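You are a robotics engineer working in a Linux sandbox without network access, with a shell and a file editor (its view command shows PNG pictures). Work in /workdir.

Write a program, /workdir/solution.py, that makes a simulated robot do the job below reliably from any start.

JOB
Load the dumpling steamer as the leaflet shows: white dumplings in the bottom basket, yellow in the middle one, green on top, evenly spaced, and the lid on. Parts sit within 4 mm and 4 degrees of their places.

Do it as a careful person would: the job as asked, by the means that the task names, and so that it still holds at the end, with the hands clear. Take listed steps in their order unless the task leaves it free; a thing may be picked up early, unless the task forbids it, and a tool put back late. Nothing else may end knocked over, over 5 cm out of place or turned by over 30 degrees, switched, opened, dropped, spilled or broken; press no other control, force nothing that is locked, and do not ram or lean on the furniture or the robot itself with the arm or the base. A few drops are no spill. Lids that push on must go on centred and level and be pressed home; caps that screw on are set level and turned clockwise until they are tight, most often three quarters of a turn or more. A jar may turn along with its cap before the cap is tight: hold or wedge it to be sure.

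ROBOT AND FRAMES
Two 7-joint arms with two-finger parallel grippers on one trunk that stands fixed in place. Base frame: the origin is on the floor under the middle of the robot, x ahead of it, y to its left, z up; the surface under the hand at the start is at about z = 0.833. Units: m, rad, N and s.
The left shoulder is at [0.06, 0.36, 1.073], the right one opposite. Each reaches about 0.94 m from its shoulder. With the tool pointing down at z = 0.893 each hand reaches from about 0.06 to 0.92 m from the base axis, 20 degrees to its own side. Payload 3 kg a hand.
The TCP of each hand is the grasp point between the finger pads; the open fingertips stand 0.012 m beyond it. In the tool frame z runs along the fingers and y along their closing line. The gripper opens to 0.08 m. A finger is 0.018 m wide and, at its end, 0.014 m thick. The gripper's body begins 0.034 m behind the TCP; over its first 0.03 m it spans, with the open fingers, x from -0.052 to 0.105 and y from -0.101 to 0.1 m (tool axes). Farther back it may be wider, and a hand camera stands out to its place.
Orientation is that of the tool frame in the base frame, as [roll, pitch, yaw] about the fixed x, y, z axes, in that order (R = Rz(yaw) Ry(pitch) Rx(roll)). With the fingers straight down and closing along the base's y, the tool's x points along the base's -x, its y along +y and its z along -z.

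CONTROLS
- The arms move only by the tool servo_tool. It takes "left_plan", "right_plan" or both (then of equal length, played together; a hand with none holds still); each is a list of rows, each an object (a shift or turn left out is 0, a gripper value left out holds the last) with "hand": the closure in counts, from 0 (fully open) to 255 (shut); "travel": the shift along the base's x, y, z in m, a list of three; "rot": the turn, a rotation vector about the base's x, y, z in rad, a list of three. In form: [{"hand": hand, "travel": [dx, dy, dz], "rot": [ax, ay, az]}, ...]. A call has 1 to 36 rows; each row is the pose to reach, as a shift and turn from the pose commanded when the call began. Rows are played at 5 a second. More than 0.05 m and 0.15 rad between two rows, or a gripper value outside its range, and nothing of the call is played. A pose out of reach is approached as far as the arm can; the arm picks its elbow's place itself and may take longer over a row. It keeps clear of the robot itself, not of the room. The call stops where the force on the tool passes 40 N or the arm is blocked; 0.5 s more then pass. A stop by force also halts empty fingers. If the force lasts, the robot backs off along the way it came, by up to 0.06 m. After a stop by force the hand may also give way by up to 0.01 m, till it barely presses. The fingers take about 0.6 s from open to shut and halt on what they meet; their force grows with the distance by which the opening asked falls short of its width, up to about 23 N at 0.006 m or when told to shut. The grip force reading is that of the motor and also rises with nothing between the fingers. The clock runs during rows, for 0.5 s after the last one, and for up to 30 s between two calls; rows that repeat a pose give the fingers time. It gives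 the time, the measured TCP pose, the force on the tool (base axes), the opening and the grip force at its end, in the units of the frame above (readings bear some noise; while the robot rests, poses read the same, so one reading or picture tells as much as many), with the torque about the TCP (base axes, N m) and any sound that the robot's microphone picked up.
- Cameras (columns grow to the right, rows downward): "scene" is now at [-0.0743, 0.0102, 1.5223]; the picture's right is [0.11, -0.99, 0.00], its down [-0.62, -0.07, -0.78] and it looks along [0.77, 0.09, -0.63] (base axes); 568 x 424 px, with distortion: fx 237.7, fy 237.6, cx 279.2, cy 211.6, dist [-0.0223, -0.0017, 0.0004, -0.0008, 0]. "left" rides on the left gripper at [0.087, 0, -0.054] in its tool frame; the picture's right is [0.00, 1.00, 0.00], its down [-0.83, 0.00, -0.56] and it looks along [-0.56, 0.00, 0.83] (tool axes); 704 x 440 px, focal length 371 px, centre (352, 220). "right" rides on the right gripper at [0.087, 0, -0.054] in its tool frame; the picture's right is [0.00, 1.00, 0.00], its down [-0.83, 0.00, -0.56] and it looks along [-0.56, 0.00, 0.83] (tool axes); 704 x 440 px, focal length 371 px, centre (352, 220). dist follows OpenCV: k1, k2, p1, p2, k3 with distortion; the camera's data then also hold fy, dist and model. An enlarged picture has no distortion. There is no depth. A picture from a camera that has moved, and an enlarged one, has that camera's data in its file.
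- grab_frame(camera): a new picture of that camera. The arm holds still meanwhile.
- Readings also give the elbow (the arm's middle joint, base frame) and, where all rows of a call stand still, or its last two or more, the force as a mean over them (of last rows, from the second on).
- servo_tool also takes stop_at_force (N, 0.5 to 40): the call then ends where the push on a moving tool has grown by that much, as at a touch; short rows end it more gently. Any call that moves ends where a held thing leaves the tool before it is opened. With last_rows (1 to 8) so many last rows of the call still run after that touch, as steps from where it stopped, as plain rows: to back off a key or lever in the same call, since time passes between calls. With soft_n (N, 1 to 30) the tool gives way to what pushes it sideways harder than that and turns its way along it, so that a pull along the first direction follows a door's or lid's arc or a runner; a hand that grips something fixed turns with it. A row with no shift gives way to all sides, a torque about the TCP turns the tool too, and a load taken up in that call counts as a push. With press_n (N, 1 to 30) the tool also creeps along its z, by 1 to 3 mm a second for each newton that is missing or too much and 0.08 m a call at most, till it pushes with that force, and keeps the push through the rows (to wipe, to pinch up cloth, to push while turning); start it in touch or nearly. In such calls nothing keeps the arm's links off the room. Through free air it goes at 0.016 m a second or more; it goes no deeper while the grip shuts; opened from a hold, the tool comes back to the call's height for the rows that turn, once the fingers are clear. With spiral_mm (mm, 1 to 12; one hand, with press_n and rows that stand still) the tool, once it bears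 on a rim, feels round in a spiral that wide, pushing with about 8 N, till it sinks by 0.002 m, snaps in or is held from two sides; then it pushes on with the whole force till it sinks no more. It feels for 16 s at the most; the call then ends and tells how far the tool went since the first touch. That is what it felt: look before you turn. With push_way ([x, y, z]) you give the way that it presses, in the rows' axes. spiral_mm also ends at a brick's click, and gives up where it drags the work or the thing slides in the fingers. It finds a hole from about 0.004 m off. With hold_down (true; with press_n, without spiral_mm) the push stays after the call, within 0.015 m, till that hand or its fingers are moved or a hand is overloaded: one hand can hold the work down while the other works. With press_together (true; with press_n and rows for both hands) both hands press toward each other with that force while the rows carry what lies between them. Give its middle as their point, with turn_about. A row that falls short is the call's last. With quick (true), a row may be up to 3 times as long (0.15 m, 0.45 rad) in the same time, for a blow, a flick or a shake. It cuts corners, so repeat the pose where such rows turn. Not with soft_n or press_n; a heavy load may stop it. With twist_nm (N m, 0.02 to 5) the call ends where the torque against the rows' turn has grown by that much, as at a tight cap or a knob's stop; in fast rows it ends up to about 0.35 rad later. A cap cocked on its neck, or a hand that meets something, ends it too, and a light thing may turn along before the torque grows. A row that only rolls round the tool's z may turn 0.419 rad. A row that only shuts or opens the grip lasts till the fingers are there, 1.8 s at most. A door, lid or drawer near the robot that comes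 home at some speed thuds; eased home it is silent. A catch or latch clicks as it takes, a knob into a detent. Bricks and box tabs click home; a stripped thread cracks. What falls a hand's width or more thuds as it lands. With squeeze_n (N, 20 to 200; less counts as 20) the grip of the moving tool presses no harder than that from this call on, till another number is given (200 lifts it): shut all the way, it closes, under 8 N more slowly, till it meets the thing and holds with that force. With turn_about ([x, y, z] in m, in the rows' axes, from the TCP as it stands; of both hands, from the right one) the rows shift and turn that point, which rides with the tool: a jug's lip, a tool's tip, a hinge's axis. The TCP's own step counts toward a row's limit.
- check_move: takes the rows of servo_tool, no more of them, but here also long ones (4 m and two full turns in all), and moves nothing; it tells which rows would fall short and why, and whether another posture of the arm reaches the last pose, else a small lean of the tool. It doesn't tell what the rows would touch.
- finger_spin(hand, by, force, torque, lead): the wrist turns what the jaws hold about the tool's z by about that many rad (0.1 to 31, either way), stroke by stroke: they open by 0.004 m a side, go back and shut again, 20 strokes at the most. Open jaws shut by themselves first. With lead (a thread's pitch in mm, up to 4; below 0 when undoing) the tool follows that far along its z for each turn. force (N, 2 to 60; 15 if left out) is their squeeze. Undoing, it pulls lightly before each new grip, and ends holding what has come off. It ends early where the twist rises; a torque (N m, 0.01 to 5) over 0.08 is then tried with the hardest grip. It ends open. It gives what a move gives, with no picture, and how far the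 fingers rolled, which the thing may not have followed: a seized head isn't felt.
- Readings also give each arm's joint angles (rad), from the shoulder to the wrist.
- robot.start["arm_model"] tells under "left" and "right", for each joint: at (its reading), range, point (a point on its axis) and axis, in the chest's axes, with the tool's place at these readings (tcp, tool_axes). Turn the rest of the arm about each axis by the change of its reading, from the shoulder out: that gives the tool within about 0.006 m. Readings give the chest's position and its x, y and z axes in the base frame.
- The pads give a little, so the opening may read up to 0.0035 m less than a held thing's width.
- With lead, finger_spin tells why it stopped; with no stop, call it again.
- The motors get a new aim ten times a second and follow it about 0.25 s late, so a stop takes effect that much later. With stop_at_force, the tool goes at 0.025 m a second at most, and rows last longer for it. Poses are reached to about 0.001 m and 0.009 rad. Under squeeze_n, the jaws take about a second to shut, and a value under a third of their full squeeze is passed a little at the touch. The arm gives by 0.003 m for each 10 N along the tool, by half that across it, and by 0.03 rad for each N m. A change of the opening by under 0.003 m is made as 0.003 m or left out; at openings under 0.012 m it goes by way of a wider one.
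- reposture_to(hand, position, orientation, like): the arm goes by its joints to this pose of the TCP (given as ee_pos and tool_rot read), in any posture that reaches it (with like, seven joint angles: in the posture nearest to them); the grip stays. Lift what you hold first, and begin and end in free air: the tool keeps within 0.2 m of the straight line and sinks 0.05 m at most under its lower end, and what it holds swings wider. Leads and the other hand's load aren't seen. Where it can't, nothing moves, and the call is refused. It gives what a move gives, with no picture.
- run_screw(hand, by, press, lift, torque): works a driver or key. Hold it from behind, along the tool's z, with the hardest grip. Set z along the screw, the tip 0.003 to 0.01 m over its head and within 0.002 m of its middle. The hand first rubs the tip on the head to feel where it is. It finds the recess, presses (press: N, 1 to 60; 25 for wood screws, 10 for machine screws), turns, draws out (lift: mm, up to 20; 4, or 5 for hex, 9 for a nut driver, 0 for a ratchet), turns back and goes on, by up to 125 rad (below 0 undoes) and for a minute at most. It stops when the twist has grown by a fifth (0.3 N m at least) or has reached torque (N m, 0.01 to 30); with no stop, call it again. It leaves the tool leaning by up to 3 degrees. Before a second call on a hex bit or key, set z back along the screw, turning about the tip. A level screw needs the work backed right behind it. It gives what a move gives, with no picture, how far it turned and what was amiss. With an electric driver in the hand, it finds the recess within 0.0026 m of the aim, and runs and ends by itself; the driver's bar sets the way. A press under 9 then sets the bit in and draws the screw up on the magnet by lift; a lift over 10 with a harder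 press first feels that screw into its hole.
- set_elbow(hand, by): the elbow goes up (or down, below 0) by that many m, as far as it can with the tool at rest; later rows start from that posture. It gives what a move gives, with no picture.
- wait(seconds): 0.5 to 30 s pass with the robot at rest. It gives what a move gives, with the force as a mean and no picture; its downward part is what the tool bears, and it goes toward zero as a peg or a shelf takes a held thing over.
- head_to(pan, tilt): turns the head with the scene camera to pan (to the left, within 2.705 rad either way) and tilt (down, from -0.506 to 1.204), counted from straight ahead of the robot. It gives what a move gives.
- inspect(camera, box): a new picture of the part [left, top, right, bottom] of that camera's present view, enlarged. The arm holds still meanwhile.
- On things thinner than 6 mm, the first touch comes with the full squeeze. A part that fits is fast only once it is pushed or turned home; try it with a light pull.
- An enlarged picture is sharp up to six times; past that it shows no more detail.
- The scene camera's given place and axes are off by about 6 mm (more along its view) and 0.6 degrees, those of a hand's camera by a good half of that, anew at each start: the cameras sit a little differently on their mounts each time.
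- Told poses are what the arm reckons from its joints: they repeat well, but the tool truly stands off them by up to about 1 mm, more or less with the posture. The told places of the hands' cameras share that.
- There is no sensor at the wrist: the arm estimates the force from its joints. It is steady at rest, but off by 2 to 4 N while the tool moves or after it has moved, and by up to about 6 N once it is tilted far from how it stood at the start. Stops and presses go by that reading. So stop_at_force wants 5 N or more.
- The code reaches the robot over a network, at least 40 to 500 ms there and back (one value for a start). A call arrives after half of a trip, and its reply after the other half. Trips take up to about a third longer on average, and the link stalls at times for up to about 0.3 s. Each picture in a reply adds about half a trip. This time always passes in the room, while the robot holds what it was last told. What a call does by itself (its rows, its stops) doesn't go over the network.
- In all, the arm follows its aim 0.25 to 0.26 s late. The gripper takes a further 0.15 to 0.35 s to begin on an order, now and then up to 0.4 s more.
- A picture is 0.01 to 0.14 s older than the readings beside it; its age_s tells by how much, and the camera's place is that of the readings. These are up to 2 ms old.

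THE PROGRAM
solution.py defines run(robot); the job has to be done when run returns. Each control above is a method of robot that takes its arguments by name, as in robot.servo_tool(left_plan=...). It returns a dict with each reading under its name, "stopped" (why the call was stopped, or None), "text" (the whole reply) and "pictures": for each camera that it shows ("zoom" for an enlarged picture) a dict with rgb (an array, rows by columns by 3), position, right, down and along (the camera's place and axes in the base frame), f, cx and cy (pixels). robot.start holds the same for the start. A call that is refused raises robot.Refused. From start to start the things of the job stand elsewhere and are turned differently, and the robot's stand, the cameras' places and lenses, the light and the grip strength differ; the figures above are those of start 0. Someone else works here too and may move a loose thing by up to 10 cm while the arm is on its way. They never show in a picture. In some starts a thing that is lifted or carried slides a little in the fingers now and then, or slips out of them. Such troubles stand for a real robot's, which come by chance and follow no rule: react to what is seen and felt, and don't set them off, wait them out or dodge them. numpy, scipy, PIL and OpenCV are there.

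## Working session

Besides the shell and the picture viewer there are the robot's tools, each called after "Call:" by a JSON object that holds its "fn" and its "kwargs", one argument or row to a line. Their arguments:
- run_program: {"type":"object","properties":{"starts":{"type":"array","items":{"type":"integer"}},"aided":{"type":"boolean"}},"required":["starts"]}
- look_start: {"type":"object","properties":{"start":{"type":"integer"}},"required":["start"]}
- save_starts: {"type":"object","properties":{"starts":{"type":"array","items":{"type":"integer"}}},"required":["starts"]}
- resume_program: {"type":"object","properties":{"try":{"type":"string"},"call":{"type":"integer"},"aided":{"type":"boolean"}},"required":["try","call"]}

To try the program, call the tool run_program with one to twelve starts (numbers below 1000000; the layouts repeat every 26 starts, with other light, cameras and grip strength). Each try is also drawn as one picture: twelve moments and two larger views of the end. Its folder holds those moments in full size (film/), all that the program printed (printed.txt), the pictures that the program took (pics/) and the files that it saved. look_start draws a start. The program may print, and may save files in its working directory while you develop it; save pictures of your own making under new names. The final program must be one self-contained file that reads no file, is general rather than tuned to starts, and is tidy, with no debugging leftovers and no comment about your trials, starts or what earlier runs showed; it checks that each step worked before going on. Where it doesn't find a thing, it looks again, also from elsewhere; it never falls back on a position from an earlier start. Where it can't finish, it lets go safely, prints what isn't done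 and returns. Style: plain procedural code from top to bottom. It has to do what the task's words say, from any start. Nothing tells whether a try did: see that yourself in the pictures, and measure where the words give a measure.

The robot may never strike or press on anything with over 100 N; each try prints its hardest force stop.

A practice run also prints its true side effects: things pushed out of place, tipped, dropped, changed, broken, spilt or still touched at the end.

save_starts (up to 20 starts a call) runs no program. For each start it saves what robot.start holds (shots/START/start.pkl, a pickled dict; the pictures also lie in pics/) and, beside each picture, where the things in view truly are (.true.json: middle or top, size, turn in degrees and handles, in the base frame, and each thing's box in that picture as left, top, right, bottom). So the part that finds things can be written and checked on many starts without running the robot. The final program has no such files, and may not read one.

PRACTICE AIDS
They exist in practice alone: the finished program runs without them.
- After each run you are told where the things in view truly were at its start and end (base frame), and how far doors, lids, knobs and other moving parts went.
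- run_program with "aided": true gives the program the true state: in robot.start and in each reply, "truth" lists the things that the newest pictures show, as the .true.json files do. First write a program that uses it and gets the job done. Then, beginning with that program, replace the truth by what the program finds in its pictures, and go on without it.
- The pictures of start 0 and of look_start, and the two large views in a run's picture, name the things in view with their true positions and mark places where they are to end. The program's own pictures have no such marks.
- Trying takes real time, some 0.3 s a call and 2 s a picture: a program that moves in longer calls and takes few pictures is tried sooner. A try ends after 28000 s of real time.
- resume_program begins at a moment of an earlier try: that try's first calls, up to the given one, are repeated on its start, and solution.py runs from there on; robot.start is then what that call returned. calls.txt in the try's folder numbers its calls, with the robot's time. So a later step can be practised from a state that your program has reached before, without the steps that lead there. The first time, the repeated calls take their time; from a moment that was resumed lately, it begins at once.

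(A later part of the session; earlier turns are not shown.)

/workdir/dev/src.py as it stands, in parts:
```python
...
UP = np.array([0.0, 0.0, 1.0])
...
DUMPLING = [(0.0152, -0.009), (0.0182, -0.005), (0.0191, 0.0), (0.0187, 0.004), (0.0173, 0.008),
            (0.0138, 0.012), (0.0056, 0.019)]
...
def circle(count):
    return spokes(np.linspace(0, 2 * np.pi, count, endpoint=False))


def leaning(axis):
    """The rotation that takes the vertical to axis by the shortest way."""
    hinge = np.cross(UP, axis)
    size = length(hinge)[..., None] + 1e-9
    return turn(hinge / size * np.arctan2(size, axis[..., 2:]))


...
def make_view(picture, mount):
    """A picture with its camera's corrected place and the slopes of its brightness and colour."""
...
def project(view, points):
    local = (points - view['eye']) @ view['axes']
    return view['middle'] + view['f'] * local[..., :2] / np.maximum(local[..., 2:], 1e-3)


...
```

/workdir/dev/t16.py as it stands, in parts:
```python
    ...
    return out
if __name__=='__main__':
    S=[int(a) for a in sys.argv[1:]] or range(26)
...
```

```bash
cd /workdir && cut -c1-260 runs/015_start0/log.txt | head -230
```

```text
  0    0.0 > calibrate  left
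  1    0.0   . grab_frame {'camera': 'left'}
  1    0.0 < calibrate True cpu 0.4
  1    0.0 > calibrate  right
  2    0.0   . grab_frame {'camera': 'right'}
  2    0.0 < calibrate True cpu 0.3
  2    0.0 > find_pot 
  2    0.0   > survey  pot 1
  2    0.0       > park  right
  3    2.6             . servo right 2 [ 0.5551 -0.2659  1.1701] -0/-0 open 80.0 ff 0.2 F [-3.   1.4 -0.8]   
  4    4.6             . servo right 6 [ 0.4797 -0.4707  1.1701] -0/0 open 80.0 ff 0.2 F [-2.3  2.  -1.9]   
  4    4.6       < park None cpu 0.0
  5    5.6         . servo left 1 [0.5463 0.1747 1.1702] 0/0 open 80.0 ff 0.0 F [ 2.  -0.6  0.5]   
  6    6.8         . servo left 2 [0.6002 0.2    1.1701] -0/-0 open 80.0 ff 0.0 F [-0.6 -0.9  0.1]   
  7    6.8     . grab_frame {'camera': 'left'}
  7    6.8   < survey True cpu 2.7
  7    6.8         = whi(0.664,-0.121) gre(0.665,-0.057) yel(0.731,-0.057) whi(0.624,0.010) gre(0.731,-0.122) yel(0.598,-0.123) whi(0.732,-0.191) bas(0.663,0.230) bas(0.741,0.386) bas(0.839,0.231) lid(0.909,-0.174) pot(0.758,0.065) None
  8   11.7       . servo left 5 [0.7195 0.0721 1.1702] -10/-0 open 80.0 ff 0.1 F [ 1.8 -0.3 -0.8]   
  9   13.0       . servo left 2 [0.7217 0.0719 1.1192] -10/-0 open 80.0 ff 0.2 F [ 0.5 -0.1 -0.1]   
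 10   13.0   . grab_frame {'camera': 'left'}
 10   13.0   < find_handles 0.0044 cpu 0.1
 11   15.0       . servo left 2 [0.7214 0.0718 1.1744] -10/-0 open 80.0 ff 0.0 F [ 0.6 -0.2 -0.8]   
 12   16.0       . servo left 1 [0.6967 0.077  1.1738] -10/0 open 80.0 ff 0.1 F [ 3.  -0.8  0.3]   
 13   16.0   . grab_frame {'camera': 'left'}
 13   16.0   < find_handles -0.0044 cpu 0.1
 13   16.0 < find_pot True cpu 3.1
 13   16.0       = ['<pot [0.7573 0.0659 0.903 ] lean 0.0 sup 0.80> [err [-2.7  0.9  0. ] yaw 0.0 tilt 0]'] -2.8326815131784447e-15 {'left': array([0.0024, 0.0002, 0.0015, 0.    , 0.    , 0.0008]), 'right': array([0.0007, 0.0001, 0.0007, 0.    , 0.    , 0.004 
 13   16.0 > survey  basket 3
 14   18.6       . servo left 6 [0.5992 0.2646 1.1742] -0/-0 open 80.0 ff 0.0 F [ 2.9 -0.5 -0.1]   
 15   19.7       . servo left 1 [0.5997 0.2663 1.1704] 0/0 open 80.0 ff 0.0 F [0.6 0.  0.4]   
 16   19.7   . grab_frame {'camera': 'left'}
 16   19.7 < survey True cpu 1.9
 16   19.7       = gre(0.664,-0.057) yel(0.732,-0.059) whi(0.623,0.010) bas(0.663,0.230) bas(0.741,0.386) bas(0.839,0.230) whi(0.664,-0.121) gre(0.731,-0.122) yel(0.598,-0.123) whi(0.732,-0.191) lid(0.909,-0.174) None
 16   19.7 > survey  lid 1
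 16   19.7     > park  left
 17   24.0           . servo left 6 [0.4796 0.4702 1.17  ] -0/-0 open 80.0 ff 0.0 F [ 1.1 -0.5  0. ]   
 17   24.0     < park None cpu 0.0
 18   27.3       . servo right 9 [ 0.6003 -0.1348  1.1705] -0/-0 open 80.0 ff 0.1 F [-1.   1.2 -1.1]   
 19   27.3   . grab_frame {'camera': 'right'}
 19   27.3 < survey True cpu 1.9
 19   27.3       = yel(0.601,-0.122) whi(0.667,-0.122) yel(0.668,-0.189) whi(0.733,-0.188) gre(0.601,-0.189) gre(0.669,-0.054) yel(0.735,-0.055) gre(0.736,-0.122) whi(0.627,0.013) lid(0.910,-0.176) bas(0.840,0.230) bas(0.663,0.230) bas(0.741,0.386) {'centre': 
 19   27.3 > stack_part  basket
 19   27.3   > survey  basket 1
 19   27.3       > park  right
 20   33.0             . servo right 9 [ 0.4797 -0.4684  1.1702] -0/-0 open 80.0 ff 0.1 F [-1.3  0.3  0.1]   
 20   33.0       < park None cpu 0.0
 21   35.4         . servo left 6 [0.6    0.2659 1.1698] 0/-0 open 80.0 ff 0.1 F [ 0.6 -1.2 -1.2]   
 22   35.4     . grab_frame {'camera': 'left'}
 22   35.4   < survey True cpu 1.8
 22   35.4         = gre(0.664,-0.057) yel(0.731,-0.058) whi(0.623,0.010) bas(0.663,0.230) bas(0.741,0.386) bas(0.839,0.230) yel(0.601,-0.122) whi(0.667,-0.122) yel(0.668,-0.189) whi(0.733,-0.188) gre(0.601,-0.189) gre(0.736,-0.122) lid(0.910,-0.176) {'centre'
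 22   35.4   < plan_part PLAN left <basket [0.6629 0.2303 0.8866] lean 0.0 sup 0.98 grain 88.5> [err [-2.1  0.3 -2.4] yaw -90.0 tilt 0] pick -60/0 put 31/0 cpu 0.1
 22   35.4   > look_at_stack  left
 23   39.8         . servo left 6 [0.7356 0.0766 1.1702] -10/0 open 80.0 ff 0.1 F [-0.2 -0.4  0.1]   
 24   41.5         . servo left 4 [0.7608 0.0647 1.0301] -10/-0 open 80.0 ff 0.0 F [ 0.8 -2.6  0.4]   
 25   41.5     . grab_frame {'camera': 'left'}
 25   41.5   < look_at_stack view cpu 0.2
 25   41.5         = <pot [0.7585 0.0648 0.903 ] lean 0.0 sup 0.80> [err [-1.5 -0.2  0. ] yaw 0.0 tilt 0] 
 25   41.5   > look_closely  left <basket [0.6629 0.2303 0.8866] lean 0.0 sup 0.98 grain 88.5> [err [-2.1  0.3 -2.4] yaw -90.0 tilt 0]
 26   44.0         . servo left 5 [0.7009 0.2307 1.0282] 0/-17 open 80.0 ff 0.1 F [ 1.6 -1.3 -0.5]   
 27   44.0     . grab_frame {'camera': 'left'}
 27   44.0   < look_closely <basket [0.6632 0.2302 0.8883] lean 0.0 sup 1.00 grain 88.6> [err [-1.8  0.2 -0.7] yaw -90.0 tilt 0] cpu 0.7
 27   44.0   < plan_part PLAN left <basket [0.6632 0.2302 0.8883] lean 0.0 sup 1.00 grain 88.6> [err [-1.8  0.2 -0.7] yaw -90.0 tilt 0] pick -105/0 put -14/0 cpu 0.1
 27   44.0   > carry_part  PLAN left <basket [0.6632 0.2302 0.8883] lean 0.0 sup 1.00 grain 88.6> [err [-1.8  0.2 -0.7] yaw -90.0 tilt 0] pick -105/0 put -14/0
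 28   46.7     . servo left 1 [0.7012 0.2304 1.0279] 0/-17 open 30.2 ff 0.1 F [ 2.  -1.1  1.7]   
 29   50.9         . servo left 17 [0.5966 0.248  1.0278] -105/-0 open 30.2 ff 0.1 F [ 0.9 -1.6 -0.9]   
 30   52.3         . servo left 3 [0.597  0.2482 0.944 ] -105/0 open 30.2 ff 0.0 F [ 1.2 -0.2  1.6]   
 31   52.3     . grab_frame {'camera': 'left'}
 32   54.3       . servo left 3 [0.5953 0.2476 0.91  ] -105/0 open 30.2 ff 0.0 F [ 1.1 -0.3  1.4]   
 33   56.7         . servo left 8 [0.5951 0.2488 0.8738] -105/-0 open 30.2 ff 0.1 F [ 0.9 -0.4  1.5]   
 33   56.7     < lower -0.0005 cpu 0.0
 34   58.2     . servo left 1 [0.5952 0.2486 0.8741] -105/-0 open 5.9 ff 22.6 F [ 1.  -0.1  1.8]   
 35   59.7       . servo left 3 [0.5951 0.2486 0.8943] -105/-0 open 5.9 ff 23.2 F [ 1.2 -1.1 -1.8]   
 36   61.1         . servo left 5 [0.5953 0.2485 0.9546] -105/-0 open 0.0 ff 16.7 F [ 1.1 -1.8 -1.1] STOP stopped in row 4 (left hand): the held thing left the tool;   
 37   62.3         . servo left 2 [0.5953 0.2484 0.9784] -105/-0 open 0.0 ff 17.0 F [ 0.4 -0.5 -0.6]   
 38   66.1         . servo left 15 [ 0.7421 -0.0012  0.9777] -13/-0 open 0.0 ff 16.8 F [ 1.8 -1.4 -1.4]   
 39   67.1         . servo left 1 [ 0.7426 -0.003   0.9635] -14/-0 open 0.0 ff 15.9 F [ 0.2 -0.2  0.4]   
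 40   67.1       . grab_frame {'camera': 'left'}
 40   67.1     < held_part None cpu 0.3
 41   69.3     . servo left 1 [ 0.7424 -0.0033  0.9631] -14/-0 open 30.0 ff 0.2 F [ 0.1 -0.5  0.2]   
 42   71.1       . servo left 5 [ 0.7423 -0.0027  1.0131] -14/-0 open 30.0 ff 0.1 F [ 1.4 -0.9 -1.4]   
 42   71.1   < carry_part None cpu 0.6
 42   71.1   > look_at_stack  left basket
 43   72.3         . servo left 2 [ 0.742  -0.0029  1.055 ] -14/-0 open 30.0 ff 0.0 F [ 0.  -0.3  0. ]   
 44   77.2         . servo left 16 [0.7718 0.138  1.056 ] 80/-34 open 30.0 ff 0.0 F [ 1.3 -0.3 -0.5]   
 45   77.2     . grab_frame {'camera': 'left'}
 45   77.2   < look_at_stack view cpu 0.4
 45   77.2         = <pot [0.7588 0.066  0.903 ] lean 0.0 sup 0.80> [err [-1.2  1.   0. ] yaw 0.0 tilt 0] 
 45   77.2   > survey  basket 1
 46   80.2         . servo left 3 [0.7726 0.1394 1.1699] 80/-34 open 30.0 ff 0.0 F [ 1.4 -1.5 -1.5]   
 47   83.8         . servo left 14 [0.5994 0.2657 1.1692] -0/-0 open 30.0 ff 0.0 F [ 1.1 -1.5  1.9]   
 48   83.8     . grab_frame {'camera': 'left'}
 48   83.8   < survey True cpu 1.8
 48   83.8         = yel(0.732,-0.058) gre(0.665,-0.057) whi(0.623,0.010) gre(0.733,-0.127) bas(0.741,0.386) bas(0.654,0.233) bas(0.839,0.231) yel(0.601,-0.122) whi(0.667,-0.122) yel(0.668,-0.189) whi(0.733,-0.188) gre(0.601,-0.189) lid(0.910,-0.176) {'centre'
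 48   83.8   < plan_part PLAN left <basket [0.6544 0.2329 0.8871] lean 0.0 sup 0.94 grain 89.3> [err [-1.6  0.9 -1.9] yaw -90.0 tilt 0] pick -65/0 put 26/0 cpu 0.1
 48   83.8   > look_at_stack  left
 49   88.2         . servo left 6 [0.7361 0.0763 1.1704] -10/0 open 30.0 ff 0.1 F [ 1.3 -1.1  0.9]   
 50   89.8         . servo left 4 [0.7626 0.0653 1.0302] -10/-0 open 30.0 ff 0.1 F [ 0.6 -0.4  0.1]   
 51   89.8     . grab_frame {'camera': 'left'}
 51   89.8   < look_at_stack view cpu 0.2
 51   89.8         = <pot [0.7585 0.0646 0.903 ] lean 0.0 sup 0.80> [err [-1.5 -0.4  0. ] yaw 0.0 tilt 0] 
 51   89.8   > look_closely  left <basket [0.6544 0.2329 0.8871] lean 0.0 sup 0.94 grain 89.3> [err [-1.6  0.9 -1.9] yaw -90.0 tilt 0]
 52   92.2         . servo left 5 [0.6929 0.2332 1.0273] 0/-17 open 30.0 ff 0.1 F [ 1.3 -2.   0.4]   
 53   92.2     . grab_frame {'camera': 'left'}
 53   92.2   < look_closely <basket [0.6548 0.2323 0.8885] lean 0.0 sup 1.00 grain 88.6> [err [-1.2  0.3 -0.5] yaw -90.0 tilt 0] cpu 0.7
 53   92.2   < plan_part PLAN left <basket [0.6548 0.2323 0.8885] lean 0.0 sup 1.00 grain 88.6> [err [-1.2  0.3 -0.5] yaw -90.0 tilt 0] pick -65/0 put 26/0 cpu 0.1
 53   92.2   > carry_part  PLAN left <basket [0.6548 0.2323 0.8885] lean 0.0 sup 1.00 grain 88.6> [err [-1.2  0.3 -0.5] yaw -90.0 tilt 0] pick -65/0 put 26/0
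 54   94.4     . servo left 1 [0.6929 0.2322 1.0273] 0/-17 open 30.0 ff 0.0 F [ 1.3 -1.5  0.2]   
 55   97.4         . servo left 11 [0.7172 0.2615 1.0273] -65/0 open 30.0 ff 0.2 F [-0.4 -1.4 -0.1]   
 56   98.8         . servo left 3 [0.7176 0.2621 0.9452] -65/-0 open 30.0 ff 0.0 F [1.  0.  1.5]   
 57   98.8     . grab_frame {'camera': 'left'}
 58  101.0       . servo left 3 [0.7162 0.2611 0.9088] -65/-0 open 30.0 ff 0.0 F [ 1.1 -0.2  1.9]   
 59  103.2         . servo left 7 [0.7169 0.261  0.8751] -65/-0 open 30.0 ff 0.1 F [ 0.  -1.9  0.9]   
 59  103.2     < lower 0.0006 cpu 0.0
 60  104.6     . servo left 1 [0.7171 0.2611 0.8751] -65/-0 open 5.3 ff 22.8 F [ 0.9 -1.6  1.4]   
 61  106.0       . servo left 3 [0.7168 0.261  0.8949] -65/-0 open 5.3 ff 23.0 F [ 1.5 -0.6 -2.5]   
 62  107.9         . servo left 5 [0.7173 0.2611 0.9785] -65/-0 open 5.3 ff 22.5 F [ 2.  -1.8 -2.3]   
 63  111.8         . servo left 15 [0.7278 0.1255 0.9774] 27/-0 open 5.3 ff 22.9 F [ 1.6 -0.6 -1.3]   
 64  112.8         . servo left 1 [0.7274 0.1274 0.9631] 27/0 open 5.3 ff 22.8 F [ 1.   0.2 -1.5]   
 65  112.8       . grab_frame {'camera': 'left'}
 65  112.8     < held_part ([-0.0003 -0.0681 -0.0155], [ 0.0117 -0.0006 -0.9999]) cpu 0.3
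 66  114.8       . servo left 2 [0.7277 0.1247 0.95  ] 27/-1 open 5.3 ff 23.4 F [-0.2 -0.1 -0.5]   
 67  116.2         . servo left 3 [0.728  0.1255 0.9378] 27/-1 open 5.3 ff 23.0 F [-0.8 -1.3  4.5]   
 68  117.2         . servo left 1 [0.7284 0.1254 0.9378] 26/-1 open 5.3 ff 23.2 F [ 1.9 -0.1  9.4]   
 68  117.2     < lower 0.0028 cpu 0.0
 69  119.4     . servo left 1 [0.7283 0.1254 0.9378] 26/-1 open 30.2 ff 0.2 F [ 1.7 -1.1  0.8]   
 70  121.4       . servo left 6 [0.7272 0.1251 0.9832] 26/-1 open 30.2 ff 0.1 F [ 0.7 -1.4 -0.3]   
 70  121.4   < carry_part None cpu 0.5
 70  121.4   > look_at_stack  left basket
 71  122.7         . servo left 2 [0.7273 0.1254 1.0548] 26/-1 open 30.2 ff 0.0 F [ 0.8 -1.2 -0.9]   
 72  125.7         . servo left 11 [0.7717 0.138  1.0555] 80/-34 open 30.2 ff 0.0 F [-0.7 -0.8 -0.8]   
 73  125.7     . grab_frame {'camera': 'left'}
 73  125.7   < look_at_stack view cpu 0.2
 73  125.7         = <basket [0.7579 0.0655 0.9511] lean 0.2 sup 1.00 grain -0.5> [err [-1.1  1.5 -0.9] yaw 2.0 tilt 0] 
 73  125.7   < seated True cpu 0.0
 73  125.7 < stack_part True cpu 7.5
 73  125.7       TRUTH [('bamboo ba', [0.759, 0.064, 0.924], 2.0, 0), ('steamer p', [0.76, 0.065, 0.868], 0.0, 0)]
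 73  125.7 > fill_basket  white
 73  125.7   > survey  white 3
 73  125.7       > park  left
 74  127.7             . servo left 3 [0.7718 0.1384 1.1707] 80/-34 open 30.2 ff 0.0 F [-0.6 -0.3 -1.3]   
 75  131.4             . servo left 14 [0.4799 0.4702 1.1693] -0/-0 open 30.2 ff 0.2 F [-0.5 -2.7  0.8]   
 75  131.4       < park None cpu 0.0
 76  134.8         . servo right 9 [ 0.5991 -0.1371  1.1702] -0/-0 open 80.0 ff 0.1 F [-0.4  1.1 -1.4]   
 77  134.8     . grab_frame {'camera': 'right'}
 77  134.8   < survey True cpu 2.1
 77  134.8         = whi(0.666,-0.122) yel(0.600,-0.122) yel(0.667,-0.188) whi(0.733,-0.188) gre(0.601,-0.188) yel(0.734,-0.054) gre(0.667,-0.055) gre(0.736,-0.121) whi(0.626,0.013) lid(0.909,-0.175) bas(0.840,0.231) bas(0.741,0.385) {'centre': array([ 0.6647,
 77  134.8   < plan_dumpling PLAN left <white [ 0.6661 -0.1216  0.8491] lean 0.0 sup 1.00> [err [ 0.1  0.4 -0.9] yaw -50.0 tilt 0] pick -40/11 put -30/11 depth 0.0090 merit -0.0031 target [0.7876 0.048  0.92  ] final True cpu 1.3
 77  134.8   > look_closely  left <white [ 0.6661 -0.1216  0.8491] lean 0.0 sup 1.00> [err [ 0.1  0.4 -0.9] yaw -50.0 tilt 0]
 77  134.8       > park  right
 78  142.1             . servo right 9 [ 0.4806 -0.4685  1.1698] -0/-0 open 80.0 ff 0.2 F [ 0.7  1.1 -1.2]   
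 78  142.1       < park None cpu 0.0
 79  147.8         . servo left 21 [ 0.6055 -0.1284  1.1699] -130/-17 open 30.2 ff 0.0 F [ 2.  -0.6 -1. ]   
 80  150.1         . servo left 7 [ 0.6359 -0.1569  0.9308] -130/-17 open 30.2 ff 0.1 F [ 0.9 -0.5  0.4]   
 81  150.1     . grab_frame {'camera': 'left'}
 81  150.1   < look_closely <white [ 0.6628 -0.1204  0.8493] lean 0.0 sup 1.00 crown 0.64> [err [-3.2  1.6 -0.7] yaw -50.0 tilt 0] cpu 0.6
 81  150.1   < plan_dumpling PLAN left <white [ 0.6628 -0.1204  0.8493] lean 0.0 sup 1.00 crown 0.64> [err [-3.2  1.6 -0.7] yaw -50.0 tilt 0] pick -40/11 put -30/11 depth 0.0090 merit -0.0031 target [0.7876 0.048  0.92  ] final True cpu 0.5
 81  150.1   > carry_dumpling  PLAN left <white [ 0.6628 -0.1204  0.8493] lean 0.0 sup 1.00 crown 0.64> [err [-3.2  1.6 -0.7] yaw -50.0 tilt 0] pick -40/11 put -30/11 depth 0.0090 merit -0.0031 target [0.7876 0.048  0.92  ] final True
 82  152.8     . servo left 1 [ 0.636  -0.1565  0.9304] -130/-17 open 46.4 ff 0.0 F [-0.1 -1.   0.8]   
 83  156.6         . servo left 15 [ 0.6612 -0.1197  0.9304] -40/11 open 46.4 ff 0.1 F [-0.7 -0.1 -0.6]   
 84  157.7         . servo left 1 [ 0.6613 -0.1193  0.9086] -40/11 open 46.4 ff 0.0 F [ 0.1  0.9 -1.3]   
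 85  157.7     . grab_frame {'camera': 'left'}
 86  159.5       . servo left 2 [ 0.662  -0.1191  0.89  ] -40/11 open 46.4 ff 0.1 F [ 0.2 -3.   0.8]   
 87  161.5         . servo left 6 [ 0.6618 -0.1196  0.8599] -40/11 open 46.4 ff 0.1 F [-1.  -0.4  0.3]   
 87  161.5     < lower -0.0005 cpu 0.0
 88  162.9       . servo left 1 [ 0.6618 -0.1196  0.8601] -40/11 open 37.2 ff 0.1 F [-0.8 -0.5  0.2]   
 89  164.3       . servo left 1 [ 0.6617 -0.1196  0.8601] -40/11 open 35.0 ff 1.1 F [-0.9 -0.3  0.3] STOP stopped in row 1 (left hand): the held thing left the tool;   
 90  165.6       . wait left 0 [ 0.6617 -0.1196  0.8601] -40/11 open 35.0 ff 1.2 F [-0.9 -0.5  0.4]   
 90  165.6     < grip_gently True cpu 0.0
 91  167.4       . servo left 5 [ 0.6613 -0.1194  0.9049] -40/11 open 35.0 ff 0.9 F [ 0.8 -0.4 -1.3]   
 92  170.0         . servo left 5 [ 0.6619 -0.1203  1.0038] -40/11 open 34.8 ff 1.2 F [ 1.1 -0.4 -1.3]   
 93  173.3         . servo left 11 [0.7859 0.0491 1.0036] -30/11 open 34.8 ff 1.2 F [ 1.6 -0.5 -1.3]   
 94  173.3     . grab_frame {'camera': 'left'}
 94  173.3     < held_dumpling [0.0001 0.0001 0.0119] cpu 0.0
 95  175.5       . servo left 4 [0.7863 0.0476 0.9711] -30/11 open 34.8 ff 1.1 F [ 0.1 -1.3  1.7]   
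 96  177.9         . servo left 8 [0.7855 0.047  0.9319] -30/11 open 34.8 ff 1.3 F [ 1.3 -0.5  0.9]   
 96  177.9     < lower 0.0002 cpu 0.0
 97  179.1     . servo left 1 [0.7855 0.047  0.9321] -30/11 open 40.9 ff 0.1 F [ 1.3 -0.5  0.8]   
 98  181.2       . servo left 6 [0.7855 0.0469 0.9819] -30/11 open 40.9 ff 0.0 F [ 1.4 -1.2 -1.5]   
 98  181.2   < carry_dumpling True cpu 0.4
 98  181.2   > look_at_stack  left
 99  182.4         . servo left 2 [0.7856 0.0467 1.0549] -30/11 open 40.9 ff 0.1 F [ 0.2  0.  -0.9]   
100  186.4         . servo left 16 [0.7201 0.0003 1.0563] -120/-34 open 40.9 ff 0.0 F [ 1.2  1.4 -2. ]   
101  186.4     . grab_frame {'camera': 'left'}
101  186.4   < look_at_stack view cpu 0.5
101  186.4         = <basket [0.7562 0.0649 0.952 ] lean 0.2 sup 1.00 grain -0.5> [err [-2.8  0.9  0. ] yaw 2.0 tilt 0] 
101  186.4         = <white [0.7887 0.0463 0.9188] lean 0.0 sup 0.83 crown 0.59> [err [-3.3  1.3  2.8] yaw -40.0 tilt 0] off 3.1
101  186.4   < plan_dumpling PLAN left <white [0.7887 0.0463 0.9188] lean 0.0 sup 0.83 crown 0.59> [err [-3.3  1.3  2.8] yaw -40.0 tilt 0] pick 150/-14 put 150/-14 depth 0.0105 merit -0.0066 target [0.7859 0.0474 0.92  ] final True cpu 0.1
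101  186.4   > carry_dumpling  PLAN left <white [0.7887 0.0463 0.9188] lean 0.0 sup 0.83 crown 0.59> [err [-3.3  1.3  2.8] yaw -40.0 tilt 0] pick 150/-14 put 150/-14 depth 0.0105 merit -0.0066 target [0.7859 0.0474 0.92  ] final True
102  188.9     . servo left 1 [ 0.7198 -0.      1.0564] -120/-34 open 43.9 ff 0.0 F [ 2.2 -0.1 -1.1]   
103  192.7         . servo left 15 [0.7861 0.0474 1.0565] 150/-14 open 43.9 ff 0.0 F [ 0.4 -0.7 -0.8]   
104  193.9         . servo left 2 [0.7871 0.0475 0.9794] 150/-14 open 43.9 ff 0.0 F [ 1.8 -0.6 -2.1]   
105  193.9     . grab_frame {'camera': 'left'}
105  193.9   < carry_dumpling False cpu 0.2
105  193.9   > look_at_stack  left
106  195.8         . servo left 3 [0.787  0.048  1.0725] 150/-14 open 43.9 ff 0.1 F [-0.4 -0.5  0.5]   
107  197.1         . servo left 2 [0.721  0.0854 1.0721] 150/-17 open 43.9 ff 0.0 F [ 1.8 -1.4 -0.1]   
108  197.1     . grab_frame {'camera': 'left'}
108  197.1   < look_at_stack view cpu 0.5
108  197.1         = <basket [0.757  0.0659 0.952 ] lean 0.2 sup 1.00 grain -0.5> [err [-2.   1.9  0. ] yaw 2.0 tilt 0] 
108  197.1         = <white [0.7903 0.0475 0.9192] lean 0.0 sup 0.75 crown 0.63> [err [-1.7  2.5  3.2] yaw -40.0 tilt 0] off 3.7
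108  197.1   < plan_dumpling PLAN left <white [0.7903 0.0475 0.9192] lean 0.0 sup 0.75 crown 0.63> [err [-1.7  2.5  3.2] yaw -40.0 tilt 0] pick 50/11 put -30/11 depth 0.0090 merit -0.0071 target [0.7867 0.0484 0.92  ] final True cpu 0.1
108  197.1   > carry_dumpling  PLAN left <white [0.7903 0.0475 0.9192] lean 0.0 sup 0.75 crown 0.63> [err [-1.7  2.5  3.2] yaw -40.0 tilt 0] pick 50/11 put -30/11 depth 0.0090 merit -0.0071 target [0.7867 0.0484 0.92  ] final True
109  199.0     . servo left 1 [0.7208 0.0854 1.0726] 150/-17 open 43.9 ff 0.1 F [ 0.7 -1.2  0.6]   
110  205.2         . servo left 26 [0.7569 0.0634 1.0727] -49/0 open 43.9 ff 0.0 F [ 1.1  0.4 -1.8]   
111  209.2         . servo left 16 [0.779 0.051 1.073] 50/11 open 43.9 ff 0.0 F [ 1.3 -0.2  0.2]   
112  210.6         . servo left 3 [0.7889 0.046  0.9784] 50/11 open 43.9 ff 0.1 F [ 0.7 -1.3 -0.1]   
113  210.6     . grab_frame {'camera': 'left'}
114  212.3       . servo left 2 [0.7907 0.0453 0.9648] 50/11 open 43.3 ff 0.2 F [-0.9  1.4 14.8]   
115  213.9         . servo left 8 [0.7925 0.044  0.9644] 50/11 open 43.5 ff 0.1 F [-0.8 -1.1  2.1] STOP stopped in row 4 (left hand): the force on the tool changed   
115  213.9     < lower 0.0374 cpu 0.0
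116  214.8     . servo left 1 [0.7925 0.044  0.9645] 50/11 open 43.9 ff 0.1 F [-0.3 -2.2  2. ]   
117  216.7       . servo left 5 [0.792  0.0445 1.0136] 50/11 open 43.9 ff 0.1 F [-0.2 -1.2 -1.5]   
117  216.7   < carry_dumpling False cpu 0.2
117  216.7   > look_at_stack  left
118  217.9         . servo left 2 [0.7902 0.0449 1.0557] 50/11 open 43.9 ff 0.1 F [ 1.2 -1.4  0. ]   
119  220.6         . servo left 9 [0.7696 0.1407 1.0562] 80/-34 open 43.9 ff 0.1 F [ 0.3 -2.3  0.1]   
120  220.6     . grab_frame {'camera': 'left'}
120  220.6   < look_at_stack view cpu 0.4
120  220.6         = <basket [0.7601 0.0649 0.952 ] lean 0.2 sup 1.00 grain -0.5> [err [-0.9  1.9  0. ] yaw 1.0 tilt 0] 
120  220.6         = <white [0.7927 0.0464 0.9189] lean 0.0 sup 0.82 crown 0.68> [err [-1.3  2.4  2.9] yaw -40.0 tilt 0] off 3.1
120  220.6   < plan_dumpling PLAN left <white [0.7927 0.0464 0.9189] lean 0.0 sup 0.82 crown 0.68> [err [-1.3  2.4  2.9] yaw -40.0 tilt 0] pick 150/-14 put 150/-14 depth 0.0105 merit -0.0067 target [0.7898 0.0475 0.92  ] final True cpu 0.1
120  220.6   > carry_dumpling  PLAN left <white [0.7927 0.0464 0.9189] lean 0.0 sup 0.82 crown 0.68> [err [-1.3  2.4  2.9] yaw -40.0 tilt 0] pick 150/-14 put 150/-14 depth 0.0105 merit -0.0067 target [0.7898 0.0475 0.92  ] final True
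121  222.5     . servo left 1 [0.7696 0.1406 1.056 ] 80/-34 open 43.9 ff 0.2 F [ 0.4 -2.3 -0.4]   
122  228.6         . servo left 26 [0.7429 0.1036 1.0554] -81/-23 open 43.9 ff 0.1 F [ 1.7  0.  -1.4]   
123  233.6         . servo left 21 [0.7899 0.048  1.0559] 150/-14 open 43.9 ff 0.1 F [ 1.2 -0.2  0.4]   
124  234.8         . servo left 2 [0.7907 0.0467 0.9801] 150/-14 open 43.9 ff 0.0 F [ 0.3 -1.7 -0.3]   
125  234.8     . grab_frame {'camera': 'left'}
125  234.8   < carry_dumpling False cpu 0.1
125  234.8   > look_at_stack  left
126  236.8         . servo left 3 [0.7903 0.0475 1.0719] 150/-14 open 43.9 ff 0.0 F [-0.6 -0.5 -0.7]   
```

View /workdir/runs/015_start0/film.png

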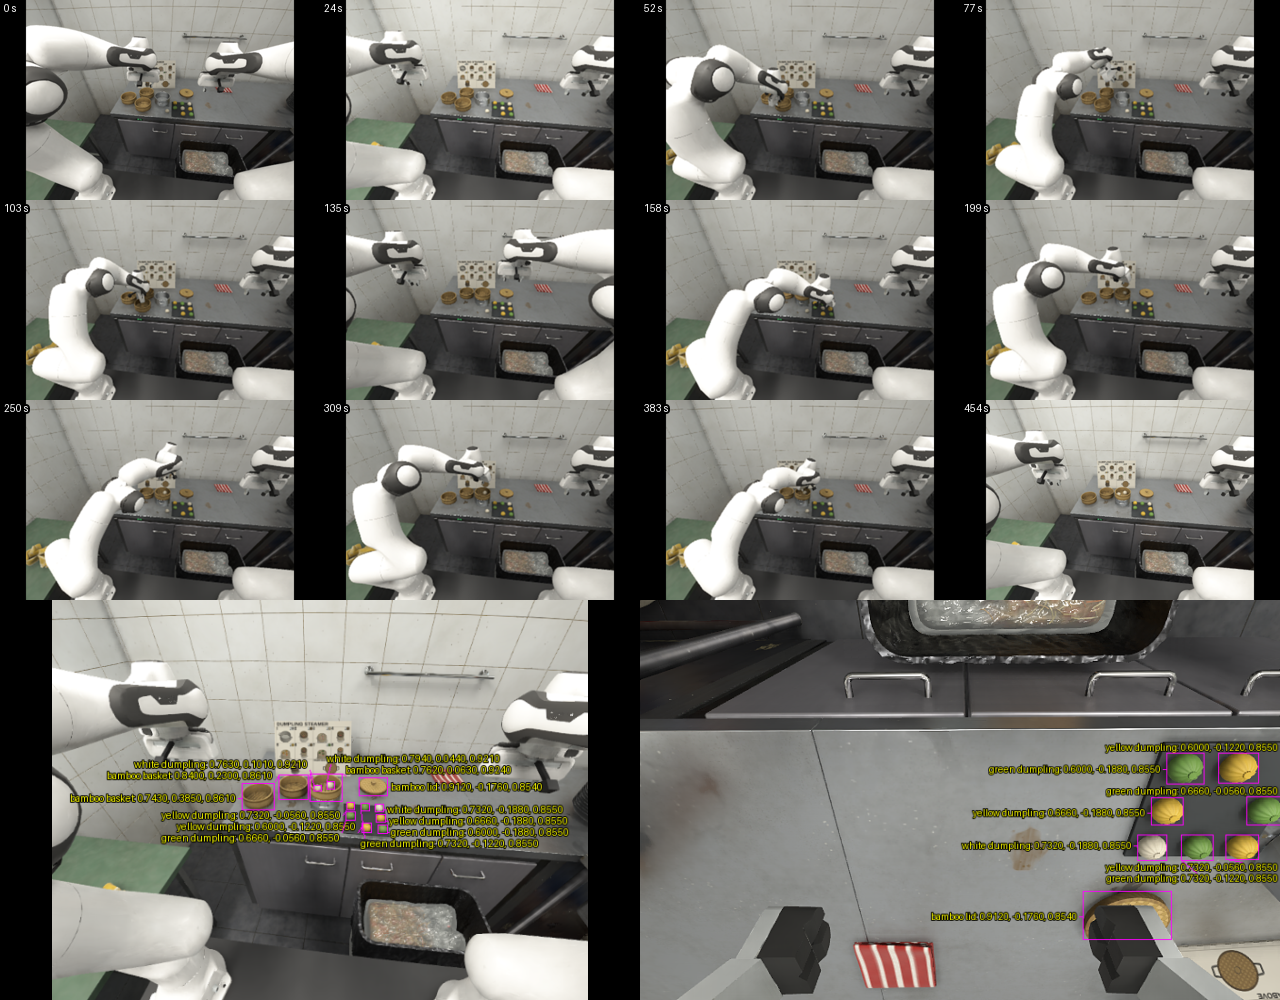

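```bash
cd /workdir && cat > dev/rec.py <<'E'
import sys,pickle,glob,numpy as np,cv2
sys.path.insert(0,'/workdir/dev')
import src
from src import *
from PIL import Image
np.set_printoptions(precision=4,suppress=True,linewidth=200)
_C={}
def folder(run): return glob.glob('/workdir/runs/%s*'%run)[0]
def rec(run):
    if run not in _C: _C[run]={r['n']:r for r in pickle.load(open(folder(run)+'/rec.pkl','rb'))}
    return _C[run]
def getview(run,n):
    r=rec(run)[n]; (h,p),=r['pics'].items(); p=dict(p); p['rgb']=np.array(Image.open(folder(run)+'/pics/%03d_%s.png'%(n,h)).convert('RGB'))
    v=make_view(p,r['mounts'][h] if r['mounts'].get(h) is not None else np.zeros(6)); v['pose']=r['poses'][h]; v['truth']=r['out'].get('truth'); v['hand']=h; v['pic']=p; v['stack']=r['stack']
    return v
def show(run,ns,out='/tmp/m.png',cols=2,w=704,rot=180):
    ims=[]
    for n in ns:
        rn,n=n if isinstance(n,tuple) else (run,n)
        f=glob.glob(folder(rn)+'/pics/%03d_*.png'%n)[0]; i=Image.open(f).convert('RGB').rotate(rot); i=np.array(i.resize((w,int(i.height*w/i.width)),Image.LANCZOS))
        cv2.putText(i,'%s:%d'%(rn,n),(5,20),0,0.6,(255,0,0),2); ims.append(i)
    tile(ims,out,cols)
def tile(ims,out='/tmp/m.png',cols=2):
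    H=max(i.shape[0] for i in ims); W=max(i.shape[1] for i in ims); S=np.zeros((H*((len(ims)+cols-1)//cols),W*cols,3),np.uint8)
    for k,i in enumerate(ims): S[(k//cols)*H:(k//cols)*H+i.shape[0],(k%cols)*W:(k%cols)*W+i.shape[1]]=i
    Image.fromarray(S).save(out)
def draw(v,pts,col=(255,0,0),im=None,s=2):
    if im is None: im=cv2.resize(v['rgb'].astype(np.uint8),None,fx=s,fy=s,interpolation=cv2.INTER_CUBIC)
    for u in project(v,pts).reshape(-1,2): cv2.circle(im,tuple(np.round((u+0.5)*s-0.5).clip(-9999,9999).astype(int).tolist()),1,col,-1)
    return im
def outline(v,c,axis=UP):
    body=np.concatenate([r*circle(60)+h*UP for r,h in DUMPLING])@leaning(axis).T
    return c+body[(project(v,c+body)@circle(60)[:,:2].T).argmax(0)]
if __name__=='__main__':
    show(sys.argv[1],[int(a) for a in sys.argv[4:]],cols=int(sys.argv[2]),w=int(sys.argv[3]))
E
python dev/rec.py 015 2 704 65 85 94 101 105 113; cut -c1-220 runs/015_start0/log.txt | sed -n '230,$p' | grep -v "servo\|grab" | head -90
```

```text
128  238.1   < look_at_stack view cpu 0.5
128  238.1         = <basket [0.7593 0.0654 0.952 ] lean 0.2 sup 1.00 grain -0.5> [err [-1.7  2.4  0. ] yaw 1.0 tilt 0] 
128  238.1         = <white [0.7926 0.0465 0.9189] lean 0.0 sup 0.77 crown 0.64> [err [-1.4  2.5  2.9] yaw -40.0 tilt 0] off 3.9
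128  238.1   < plan_dumpling PLAN left <white [0.7926 0.0465 0.9189] lean 0.0 sup 0.77 crown 0.64> [err [-1.4  2.5  2.9] yaw -40.0 tilt 0] pick 50/11 put -30/11 depth 0.0090 merit -0.0071 target [0.789  0.0479 0.92  ] fi
128  238.1   > carry_dumpling  PLAN left <white [0.7926 0.0465 0.9189] lean 0.0 sup 0.77 crown 0.64> [err [-1.4  2.5  2.9] yaw -40.0 tilt 0] pick 50/11 put -30/11 depth 0.0090 merit -0.0071 target [0.789  0.0479 0.92  ] 
135  254.8     < lower 0.0374 cpu 0.0
137  257.6   < carry_dumpling False cpu 0.2
137  257.6   > look_at_stack  left
140  261.6   < look_at_stack view cpu 0.4
140  261.6         = <basket [0.7604 0.0649 0.952 ] lean 0.2 sup 1.00 grain -0.5> [err [-1.6  1.9  0. ] yaw 1.0 tilt 0] 
140  261.6         = <white [0.793  0.0468 0.919 ] lean 0.0 sup 0.78 crown 0.63> [err [-1.   2.8  3. ] yaw -41.0 tilt 0] off 3.0
140  261.6   < plan_dumpling PLAN left <white [0.793  0.0468 0.919 ] lean 0.0 sup 0.78 crown 0.63> [err [-1.   2.8  3. ] yaw -41.0 tilt 0] pick 150/-14 put 150/-14 depth 0.0105 merit -0.0068 target [0.7901 0.0475 0.92  ]
140  261.6   > carry_dumpling  PLAN left <white [0.793  0.0468 0.919 ] lean 0.0 sup 0.78 crown 0.63> [err [-1.   2.8  3. ] yaw -41.0 tilt 0] pick 150/-14 put 150/-14 depth 0.0105 merit -0.0068 target [0.7901 0.0475 0.92 
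145  275.7   < carry_dumpling False cpu 0.1
145  275.7   > look_at_stack  left
148  279.6   < look_at_stack view cpu 0.5
148  279.6         = <basket [0.7597 0.0655 0.952 ] lean 0.2 sup 1.00 grain -0.5> [err [-2.3  2.5  0. ] yaw 1.0 tilt 0] 
148  279.6         = <white [0.793  0.0468 0.9193] lean 0.0 sup 0.78 crown 0.62> [err [-1.   2.8  3.3] yaw -41.0 tilt 0] off 3.7
148  279.6   < plan_dumpling PLAN left <white [0.793  0.0468 0.9193] lean 0.0 sup 0.78 crown 0.62> [err [-1.   2.8  3.3] yaw -41.0 tilt 0] pick 150/-17 put 155/-17 depth 0.0105 merit -0.0070 target [0.7894 0.0481 0.92  ]
148  279.6   > carry_dumpling  PLAN left <white [0.793  0.0468 0.9193] lean 0.0 sup 0.78 crown 0.62> [err [-1.   2.8  3.3] yaw -41.0 tilt 0] pick 150/-17 put 155/-17 depth 0.0105 merit -0.0070 target [0.7894 0.0481 0.92 
152  285.1   < carry_dumpling False cpu 0.1
152  285.1   > look_at_stack  left
155  288.4   < look_at_stack view cpu 0.5
155  288.4         = <basket [0.7594 0.0654 0.952 ] lean 0.2 sup 1.00 grain -0.5> [err [-2.6  2.4  0. ] yaw 1.0 tilt 0] 
155  288.4         = <white [0.7926 0.047  0.9192] lean 0.0 sup 0.83 crown 0.59> [err [-1.4  3.   3.2] yaw -41.0 tilt 0] off 3.6
155  288.4   < plan_dumpling PLAN left <white [0.7926 0.047  0.9192] lean 0.0 sup 0.83 crown 0.59> [err [-1.4  3.   3.2] yaw -41.0 tilt 0] pick 150/-17 put 155/-17 depth 0.0105 merit -0.0071 target [0.7892 0.0479 0.92  ]
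155  288.4   > carry_dumpling  PLAN left <white [0.7926 0.047  0.9192] lean 0.0 sup 0.83 crown 0.59> [err [-1.4  3.   3.2] yaw -41.0 tilt 0] pick 150/-17 put 155/-17 depth 0.0105 merit -0.0071 target [0.7892 0.0479 0.92 
159  293.1   < carry_dumpling False cpu 0.1
159  293.1   > look_at_stack  left
162  296.2   < look_at_stack view cpu 0.5
162  296.2         = <basket [0.7592 0.0654 0.952 ] lean 0.2 sup 1.00 grain -0.5> [err [-2.8  2.4  0. ] yaw 1.0 tilt 0] 
162  296.2         = <white [0.7926 0.0469 0.9192] lean 0.0 sup 0.77 crown 0.63> [err [-1.4  2.9  3.2] yaw -41.0 tilt 0] off 3.8
162  296.2   < plan_dumpling PLAN left <white [0.7926 0.0469 0.9192] lean 0.0 sup 0.77 crown 0.63> [err [-1.4  2.9  3.2] yaw -41.0 tilt 0] pick 150/-17 put 155/-17 depth 0.0105 merit -0.0072 target [0.789 0.048 0.92 ] fi
162  296.2   > carry_dumpling  PLAN left <white [0.7926 0.0469 0.9192] lean 0.0 sup 0.77 crown 0.63> [err [-1.4  2.9  3.2] yaw -41.0 tilt 0] pick 150/-17 put 155/-17 depth 0.0105 merit -0.0072 target [0.789 0.048 0.92 ] 
166  301.8   < carry_dumpling False cpu 0.1
166  301.8   > look_at_stack  left
169  306.5   < look_at_stack view cpu 0.5
169  306.5         = <basket [0.7594 0.0656 0.952 ] lean 0.2 sup 1.00 grain -0.5> [err [-2.6  2.6  0. ] yaw 1.0 tilt 0] 
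169  306.5         = <white [0.7927 0.047  0.9193] lean 0.0 sup 0.75 crown 0.59> [err [-1.3  3.   3.3] yaw -41.0 tilt 0] off 3.8
169  306.5   < plan_dumpling PLAN left <white [0.7927 0.047  0.9193] lean 0.0 sup 0.75 crown 0.59> [err [-1.3  3.   3.3] yaw -41.0 tilt 0] pick 150/-17 put 155/-17 depth 0.0105 merit -0.0071 target [0.7891 0.0482 0.92  ]
169  306.5   > carry_dumpling  PLAN left <white [0.7927 0.047  0.9193] lean 0.0 sup 0.75 crown 0.59> [err [-1.3  3.   3.3] yaw -41.0 tilt 0] pick 150/-17 put 155/-17 depth 0.0105 merit -0.0071 target [0.7891 0.0482 0.92 
173  312.0   < carry_dumpling False cpu 0.1
173  312.0   > look_at_stack  left
176  315.9   < look_at_stack view cpu 0.5
176  315.9         = <basket [0.7593 0.0653 0.952 ] lean 0.2 sup 1.00 grain -0.5> [err [-2.7  2.3  0. ] yaw 1.0 tilt 0] 
176  315.9         = <white [0.7925 0.0467 0.9189] lean 0.0 sup 0.83 crown 0.62> [err [-1.5  2.7  2.9] yaw -41.0 tilt 0] off 3.7
176  315.9   < plan_dumpling PLAN left <white [0.7925 0.0467 0.9189] lean 0.0 sup 0.83 crown 0.62> [err [-1.5  2.7  2.9] yaw -41.0 tilt 0] pick 150/-14 put 150/-14 depth 0.0105 merit -0.0072 target [0.789  0.0479 0.92  ]
176  315.9   > carry_dumpling  PLAN left <white [0.7925 0.0467 0.9189] lean 0.0 sup 0.83 crown 0.62> [err [-1.5  2.7  2.9] yaw -41.0 tilt 0] pick 150/-14 put 150/-14 depth 0.0105 merit -0.0072 target [0.789  0.0479 0.92 
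180  322.7   < carry_dumpling False cpu 0.1
180  322.7   > look_at_stack  left
183  326.7   < look_at_stack view cpu 0.5
183  326.7         = <basket [0.7594 0.0656 0.952 ] lean 0.2 sup 1.00 grain -0.5> [err [-2.6  2.6  0. ] yaw 1.0 tilt 0] 
183  326.7         = <white [0.7926 0.0469 0.9193] lean 0.0 sup 0.83 crown 0.71> [err [-1.4  2.9  3.3] yaw -41.0 tilt 0] off 3.6
183  326.7   < plan_dumpling PLAN left <white [0.7926 0.0469 0.9193] lean 0.0 sup 0.83 crown 0.71> [err [-1.4  2.9  3.3] yaw -41.0 tilt 0] pick 150/-17 put 155/-17 depth 0.0105 merit -0.0069 target [0.7892 0.0481 0.92  ]
183  326.7   > carry_dumpling  PLAN left <white [0.7926 0.0469 0.9193] lean 0.0 sup 0.83 crown 0.71> [err [-1.4  2.9  3.3] yaw -41.0 tilt 0] pick 150/-17 put 155/-17 depth 0.0105 merit -0.0069 target [0.7892 0.0481 0.92 
187  332.4   < carry_dumpling False cpu 0.1
187  332.4   > look_at_stack  left
190  335.6   < look_at_stack view cpu 0.5
190  335.6         = <basket [0.7596 0.0657 0.952 ] lean 0.2 sup 1.00 grain -0.5> [err [-2.4  2.7  0. ] yaw 1.0 tilt 0] 
190  335.6         = <white [0.7928 0.047  0.919 ] lean 0.0 sup 0.82 crown 0.67> [err [-1.2  3.   3. ] yaw -41.0 tilt 0] off 3.6
190  335.6   < plan_dumpling PLAN left <white [0.7928 0.047  0.919 ] lean 0.0 sup 0.82 crown 0.67> [err [-1.2  3.   3. ] yaw -41.0 tilt 0] pick 150/-14 put 150/-14 depth 0.0105 merit -0.0071 target [0.7894 0.0483 0.92  ]
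190  335.6   > carry_dumpling  PLAN left <white [0.7928 0.047  0.919 ] lean 0.0 sup 0.82 crown 0.67> [err [-1.2  3.   3. ] yaw -41.0 tilt 0] pick 150/-14 put 150/-14 depth 0.0105 merit -0.0071 target [0.7894 0.0483 0.92 
194  340.5   < carry_dumpling False cpu 0.1
194  340.5   > look_at_stack  left
197  343.7   < look_at_stack view cpu 0.5
197  343.7         = <basket [0.7595 0.0651 0.952 ] lean 0.2 sup 1.00 grain -0.5> [err [-2.5  2.1  0. ] yaw 1.0 tilt 0] 
197  343.7         = <white [0.7926 0.0465 0.9191] lean 0.0 sup 0.82 crown 0.62> [err [-1.4  2.5  3.1] yaw -41.0 tilt 0] off 3.5
197  343.7   < plan_dumpling PLAN left <white [0.7926 0.0465 0.9191] lean 0.0 sup 0.82 crown 0.62> [err [-1.4  2.5  3.1] yaw -41.0 tilt 0] pick 150/-17 put 155/-17 depth 0.0105 merit -0.0071 target [0.7892 0.0476 0.92  ]
197  343.7   > carry_dumpling  PLAN left <white [0.7926 0.0465 0.9191] lean 0.0 sup 0.82 crown 0.62> [err [-1.4  2.5  3.1] yaw -41.0 tilt 0] pick 150/-17 put 155/-17 depth 0.0105 merit -0.0071 target [0.7892 0.0476 0.92 
201  348.6   < carry_dumpling False cpu 0.1
201  348.6   > look_at_stack  left
204  351.9   < look_at_stack view cpu 0.5
204  351.9         = <basket [0.7592 0.0653 0.952 ] lean 0.2 sup 1.00 grain -0.5> [err [-2.8  2.3  0. ] yaw 1.0 tilt 0] 
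204  351.9         = <white [0.7924 0.0468 0.919 ] lean 0.0 sup 0.87 crown 0.71> [err [-1.6  2.8  3. ] yaw -41.0 tilt 0] off 3.6
204  351.9   < plan_dumpling PLAN left <white [0.7924 0.0468 0.919 ] lean 0.0 sup 0.87 crown 0.71> [err [-1.6  2.8  3. ] yaw -41.0 tilt 0] pick 150/-17 put 155/-17 depth 0.0105 merit -0.0071 target [0.789  0.0478 0.92  ]
204  351.9   > carry_dumpling  PLAN left <white [0.7924 0.0468 0.919 ] lean 0.0 sup 0.87 crown 0.71> [err [-1.6  2.8  3. ] yaw -41.0 tilt 0] pick 150/-17 put 155/-17 depth 0.0105 merit -0.0071 target [0.789  0.0478 0.92 
208  356.5   < carry_dumpling False cpu 0.1
208  356.5   > look_at_stack  left
211  359.9   < look_at_stack view cpu 0.5
211  359.9         = <basket [0.7593 0.0656 0.952 ] lean 0.2 sup 1.00 grain -0.5> [err [-2.7  2.6  0. ] yaw 1.0 tilt 0] 
211  359.9         = <white [0.7925 0.0469 0.919 ] lean 0.0 sup 0.83 crown 0.66> [err [-1.5  2.9  3. ] yaw -41.0 tilt 0] off 3.8
211  359.9   < plan_dumpling PLAN left <white [0.7925 0.0469 0.919 ] lean 0.0 sup 0.83 crown 0.66> [err [-1.5  2.9  3. ] yaw -41.0 tilt 0] pick 150/-17 put 155/-17 depth 0.0105 merit -0.0071 target [0.789  0.0482 0.92  ]
211  359.9   > carry_dumpling  PLAN left <white [0.7925 0.0469 0.919 ] lean 0.0 sup 0.83 crown 0.66> [err [-1.5  2.9  3. ] yaw -41.0 tilt 0] pick 150/-17 put 155/-17 depth 0.0105 merit -0.0071 target [0.789  0.0482 0.92 
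215  364.5   < carry_dumpling False cpu 0.2
215  364.5   > look_at_stack  left
218  367.8   < look_at_stack view cpu 0.5
218  367.8         = <basket [0.7593 0.0655 0.952 ] lean 0.2 sup 1.00 grain -0.5> [err [-2.7  2.5  0. ] yaw 1.0 tilt 0] 
218  367.8         = <white [0.7926 0.0467 0.919 ] lean 0.0 sup 0.85 crown 0.60> [err [-1.4  2.7  3. ] yaw -41.0 tilt 0] off 3.9
218  367.8   < plan_dumpling PLAN left <white [0.7926 0.0467 0.919 ] lean 0.0 sup 0.85 crown 0.60> [err [-1.4  2.7  3. ] yaw -41.0 tilt 0] pick 50/11 put -30/11 depth 0.0090 merit -0.0071 target [0.789 0.048 0.92 ] final
218  367.8   > carry_dumpling  PLAN left <white [0.7926 0.0467 0.919 ] lean 0.0 sup 0.85 crown 0.60> [err [-1.4  2.7  3. ] yaw -41.0 tilt 0] pick 50/11 put -30/11 depth 0.0090 merit -0.0071 target [0.789 0.048 0.92 ] finTraceback (most recent call last):
  File "/workdir/dev/rec.py", line 35, in <module>
    show(sys.argv[1],[int(a) for a in sys.argv[4:]],cols=int(sys.argv[2]),w=int(sys.argv[3]))
    ~~~~^^^^^^^^^^^^^^^^^^^^^^^^^^^^^^^^^^^^^^^^^^^^^^^^^^^^^^^^^^^^^^^^^^^^^^^^^^^^^^^^^^^^^
  File "/workdir/dev/rec.py", line 20, in show
    f=glob.glob(folder(rn)+'/pics/%03d_*.png'%n)[0]; i=Image.open(f).convert('RGB').rotate(rot); i=np.array(i.resize((w,int(i.height*w/i.width)),Image.LANCZOS))
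      ~~~~~~~~~~~~~~~~~~~~~~~~~~~~~~~~~~~~~~~~~~^^^
IndexError: list index out of range
```

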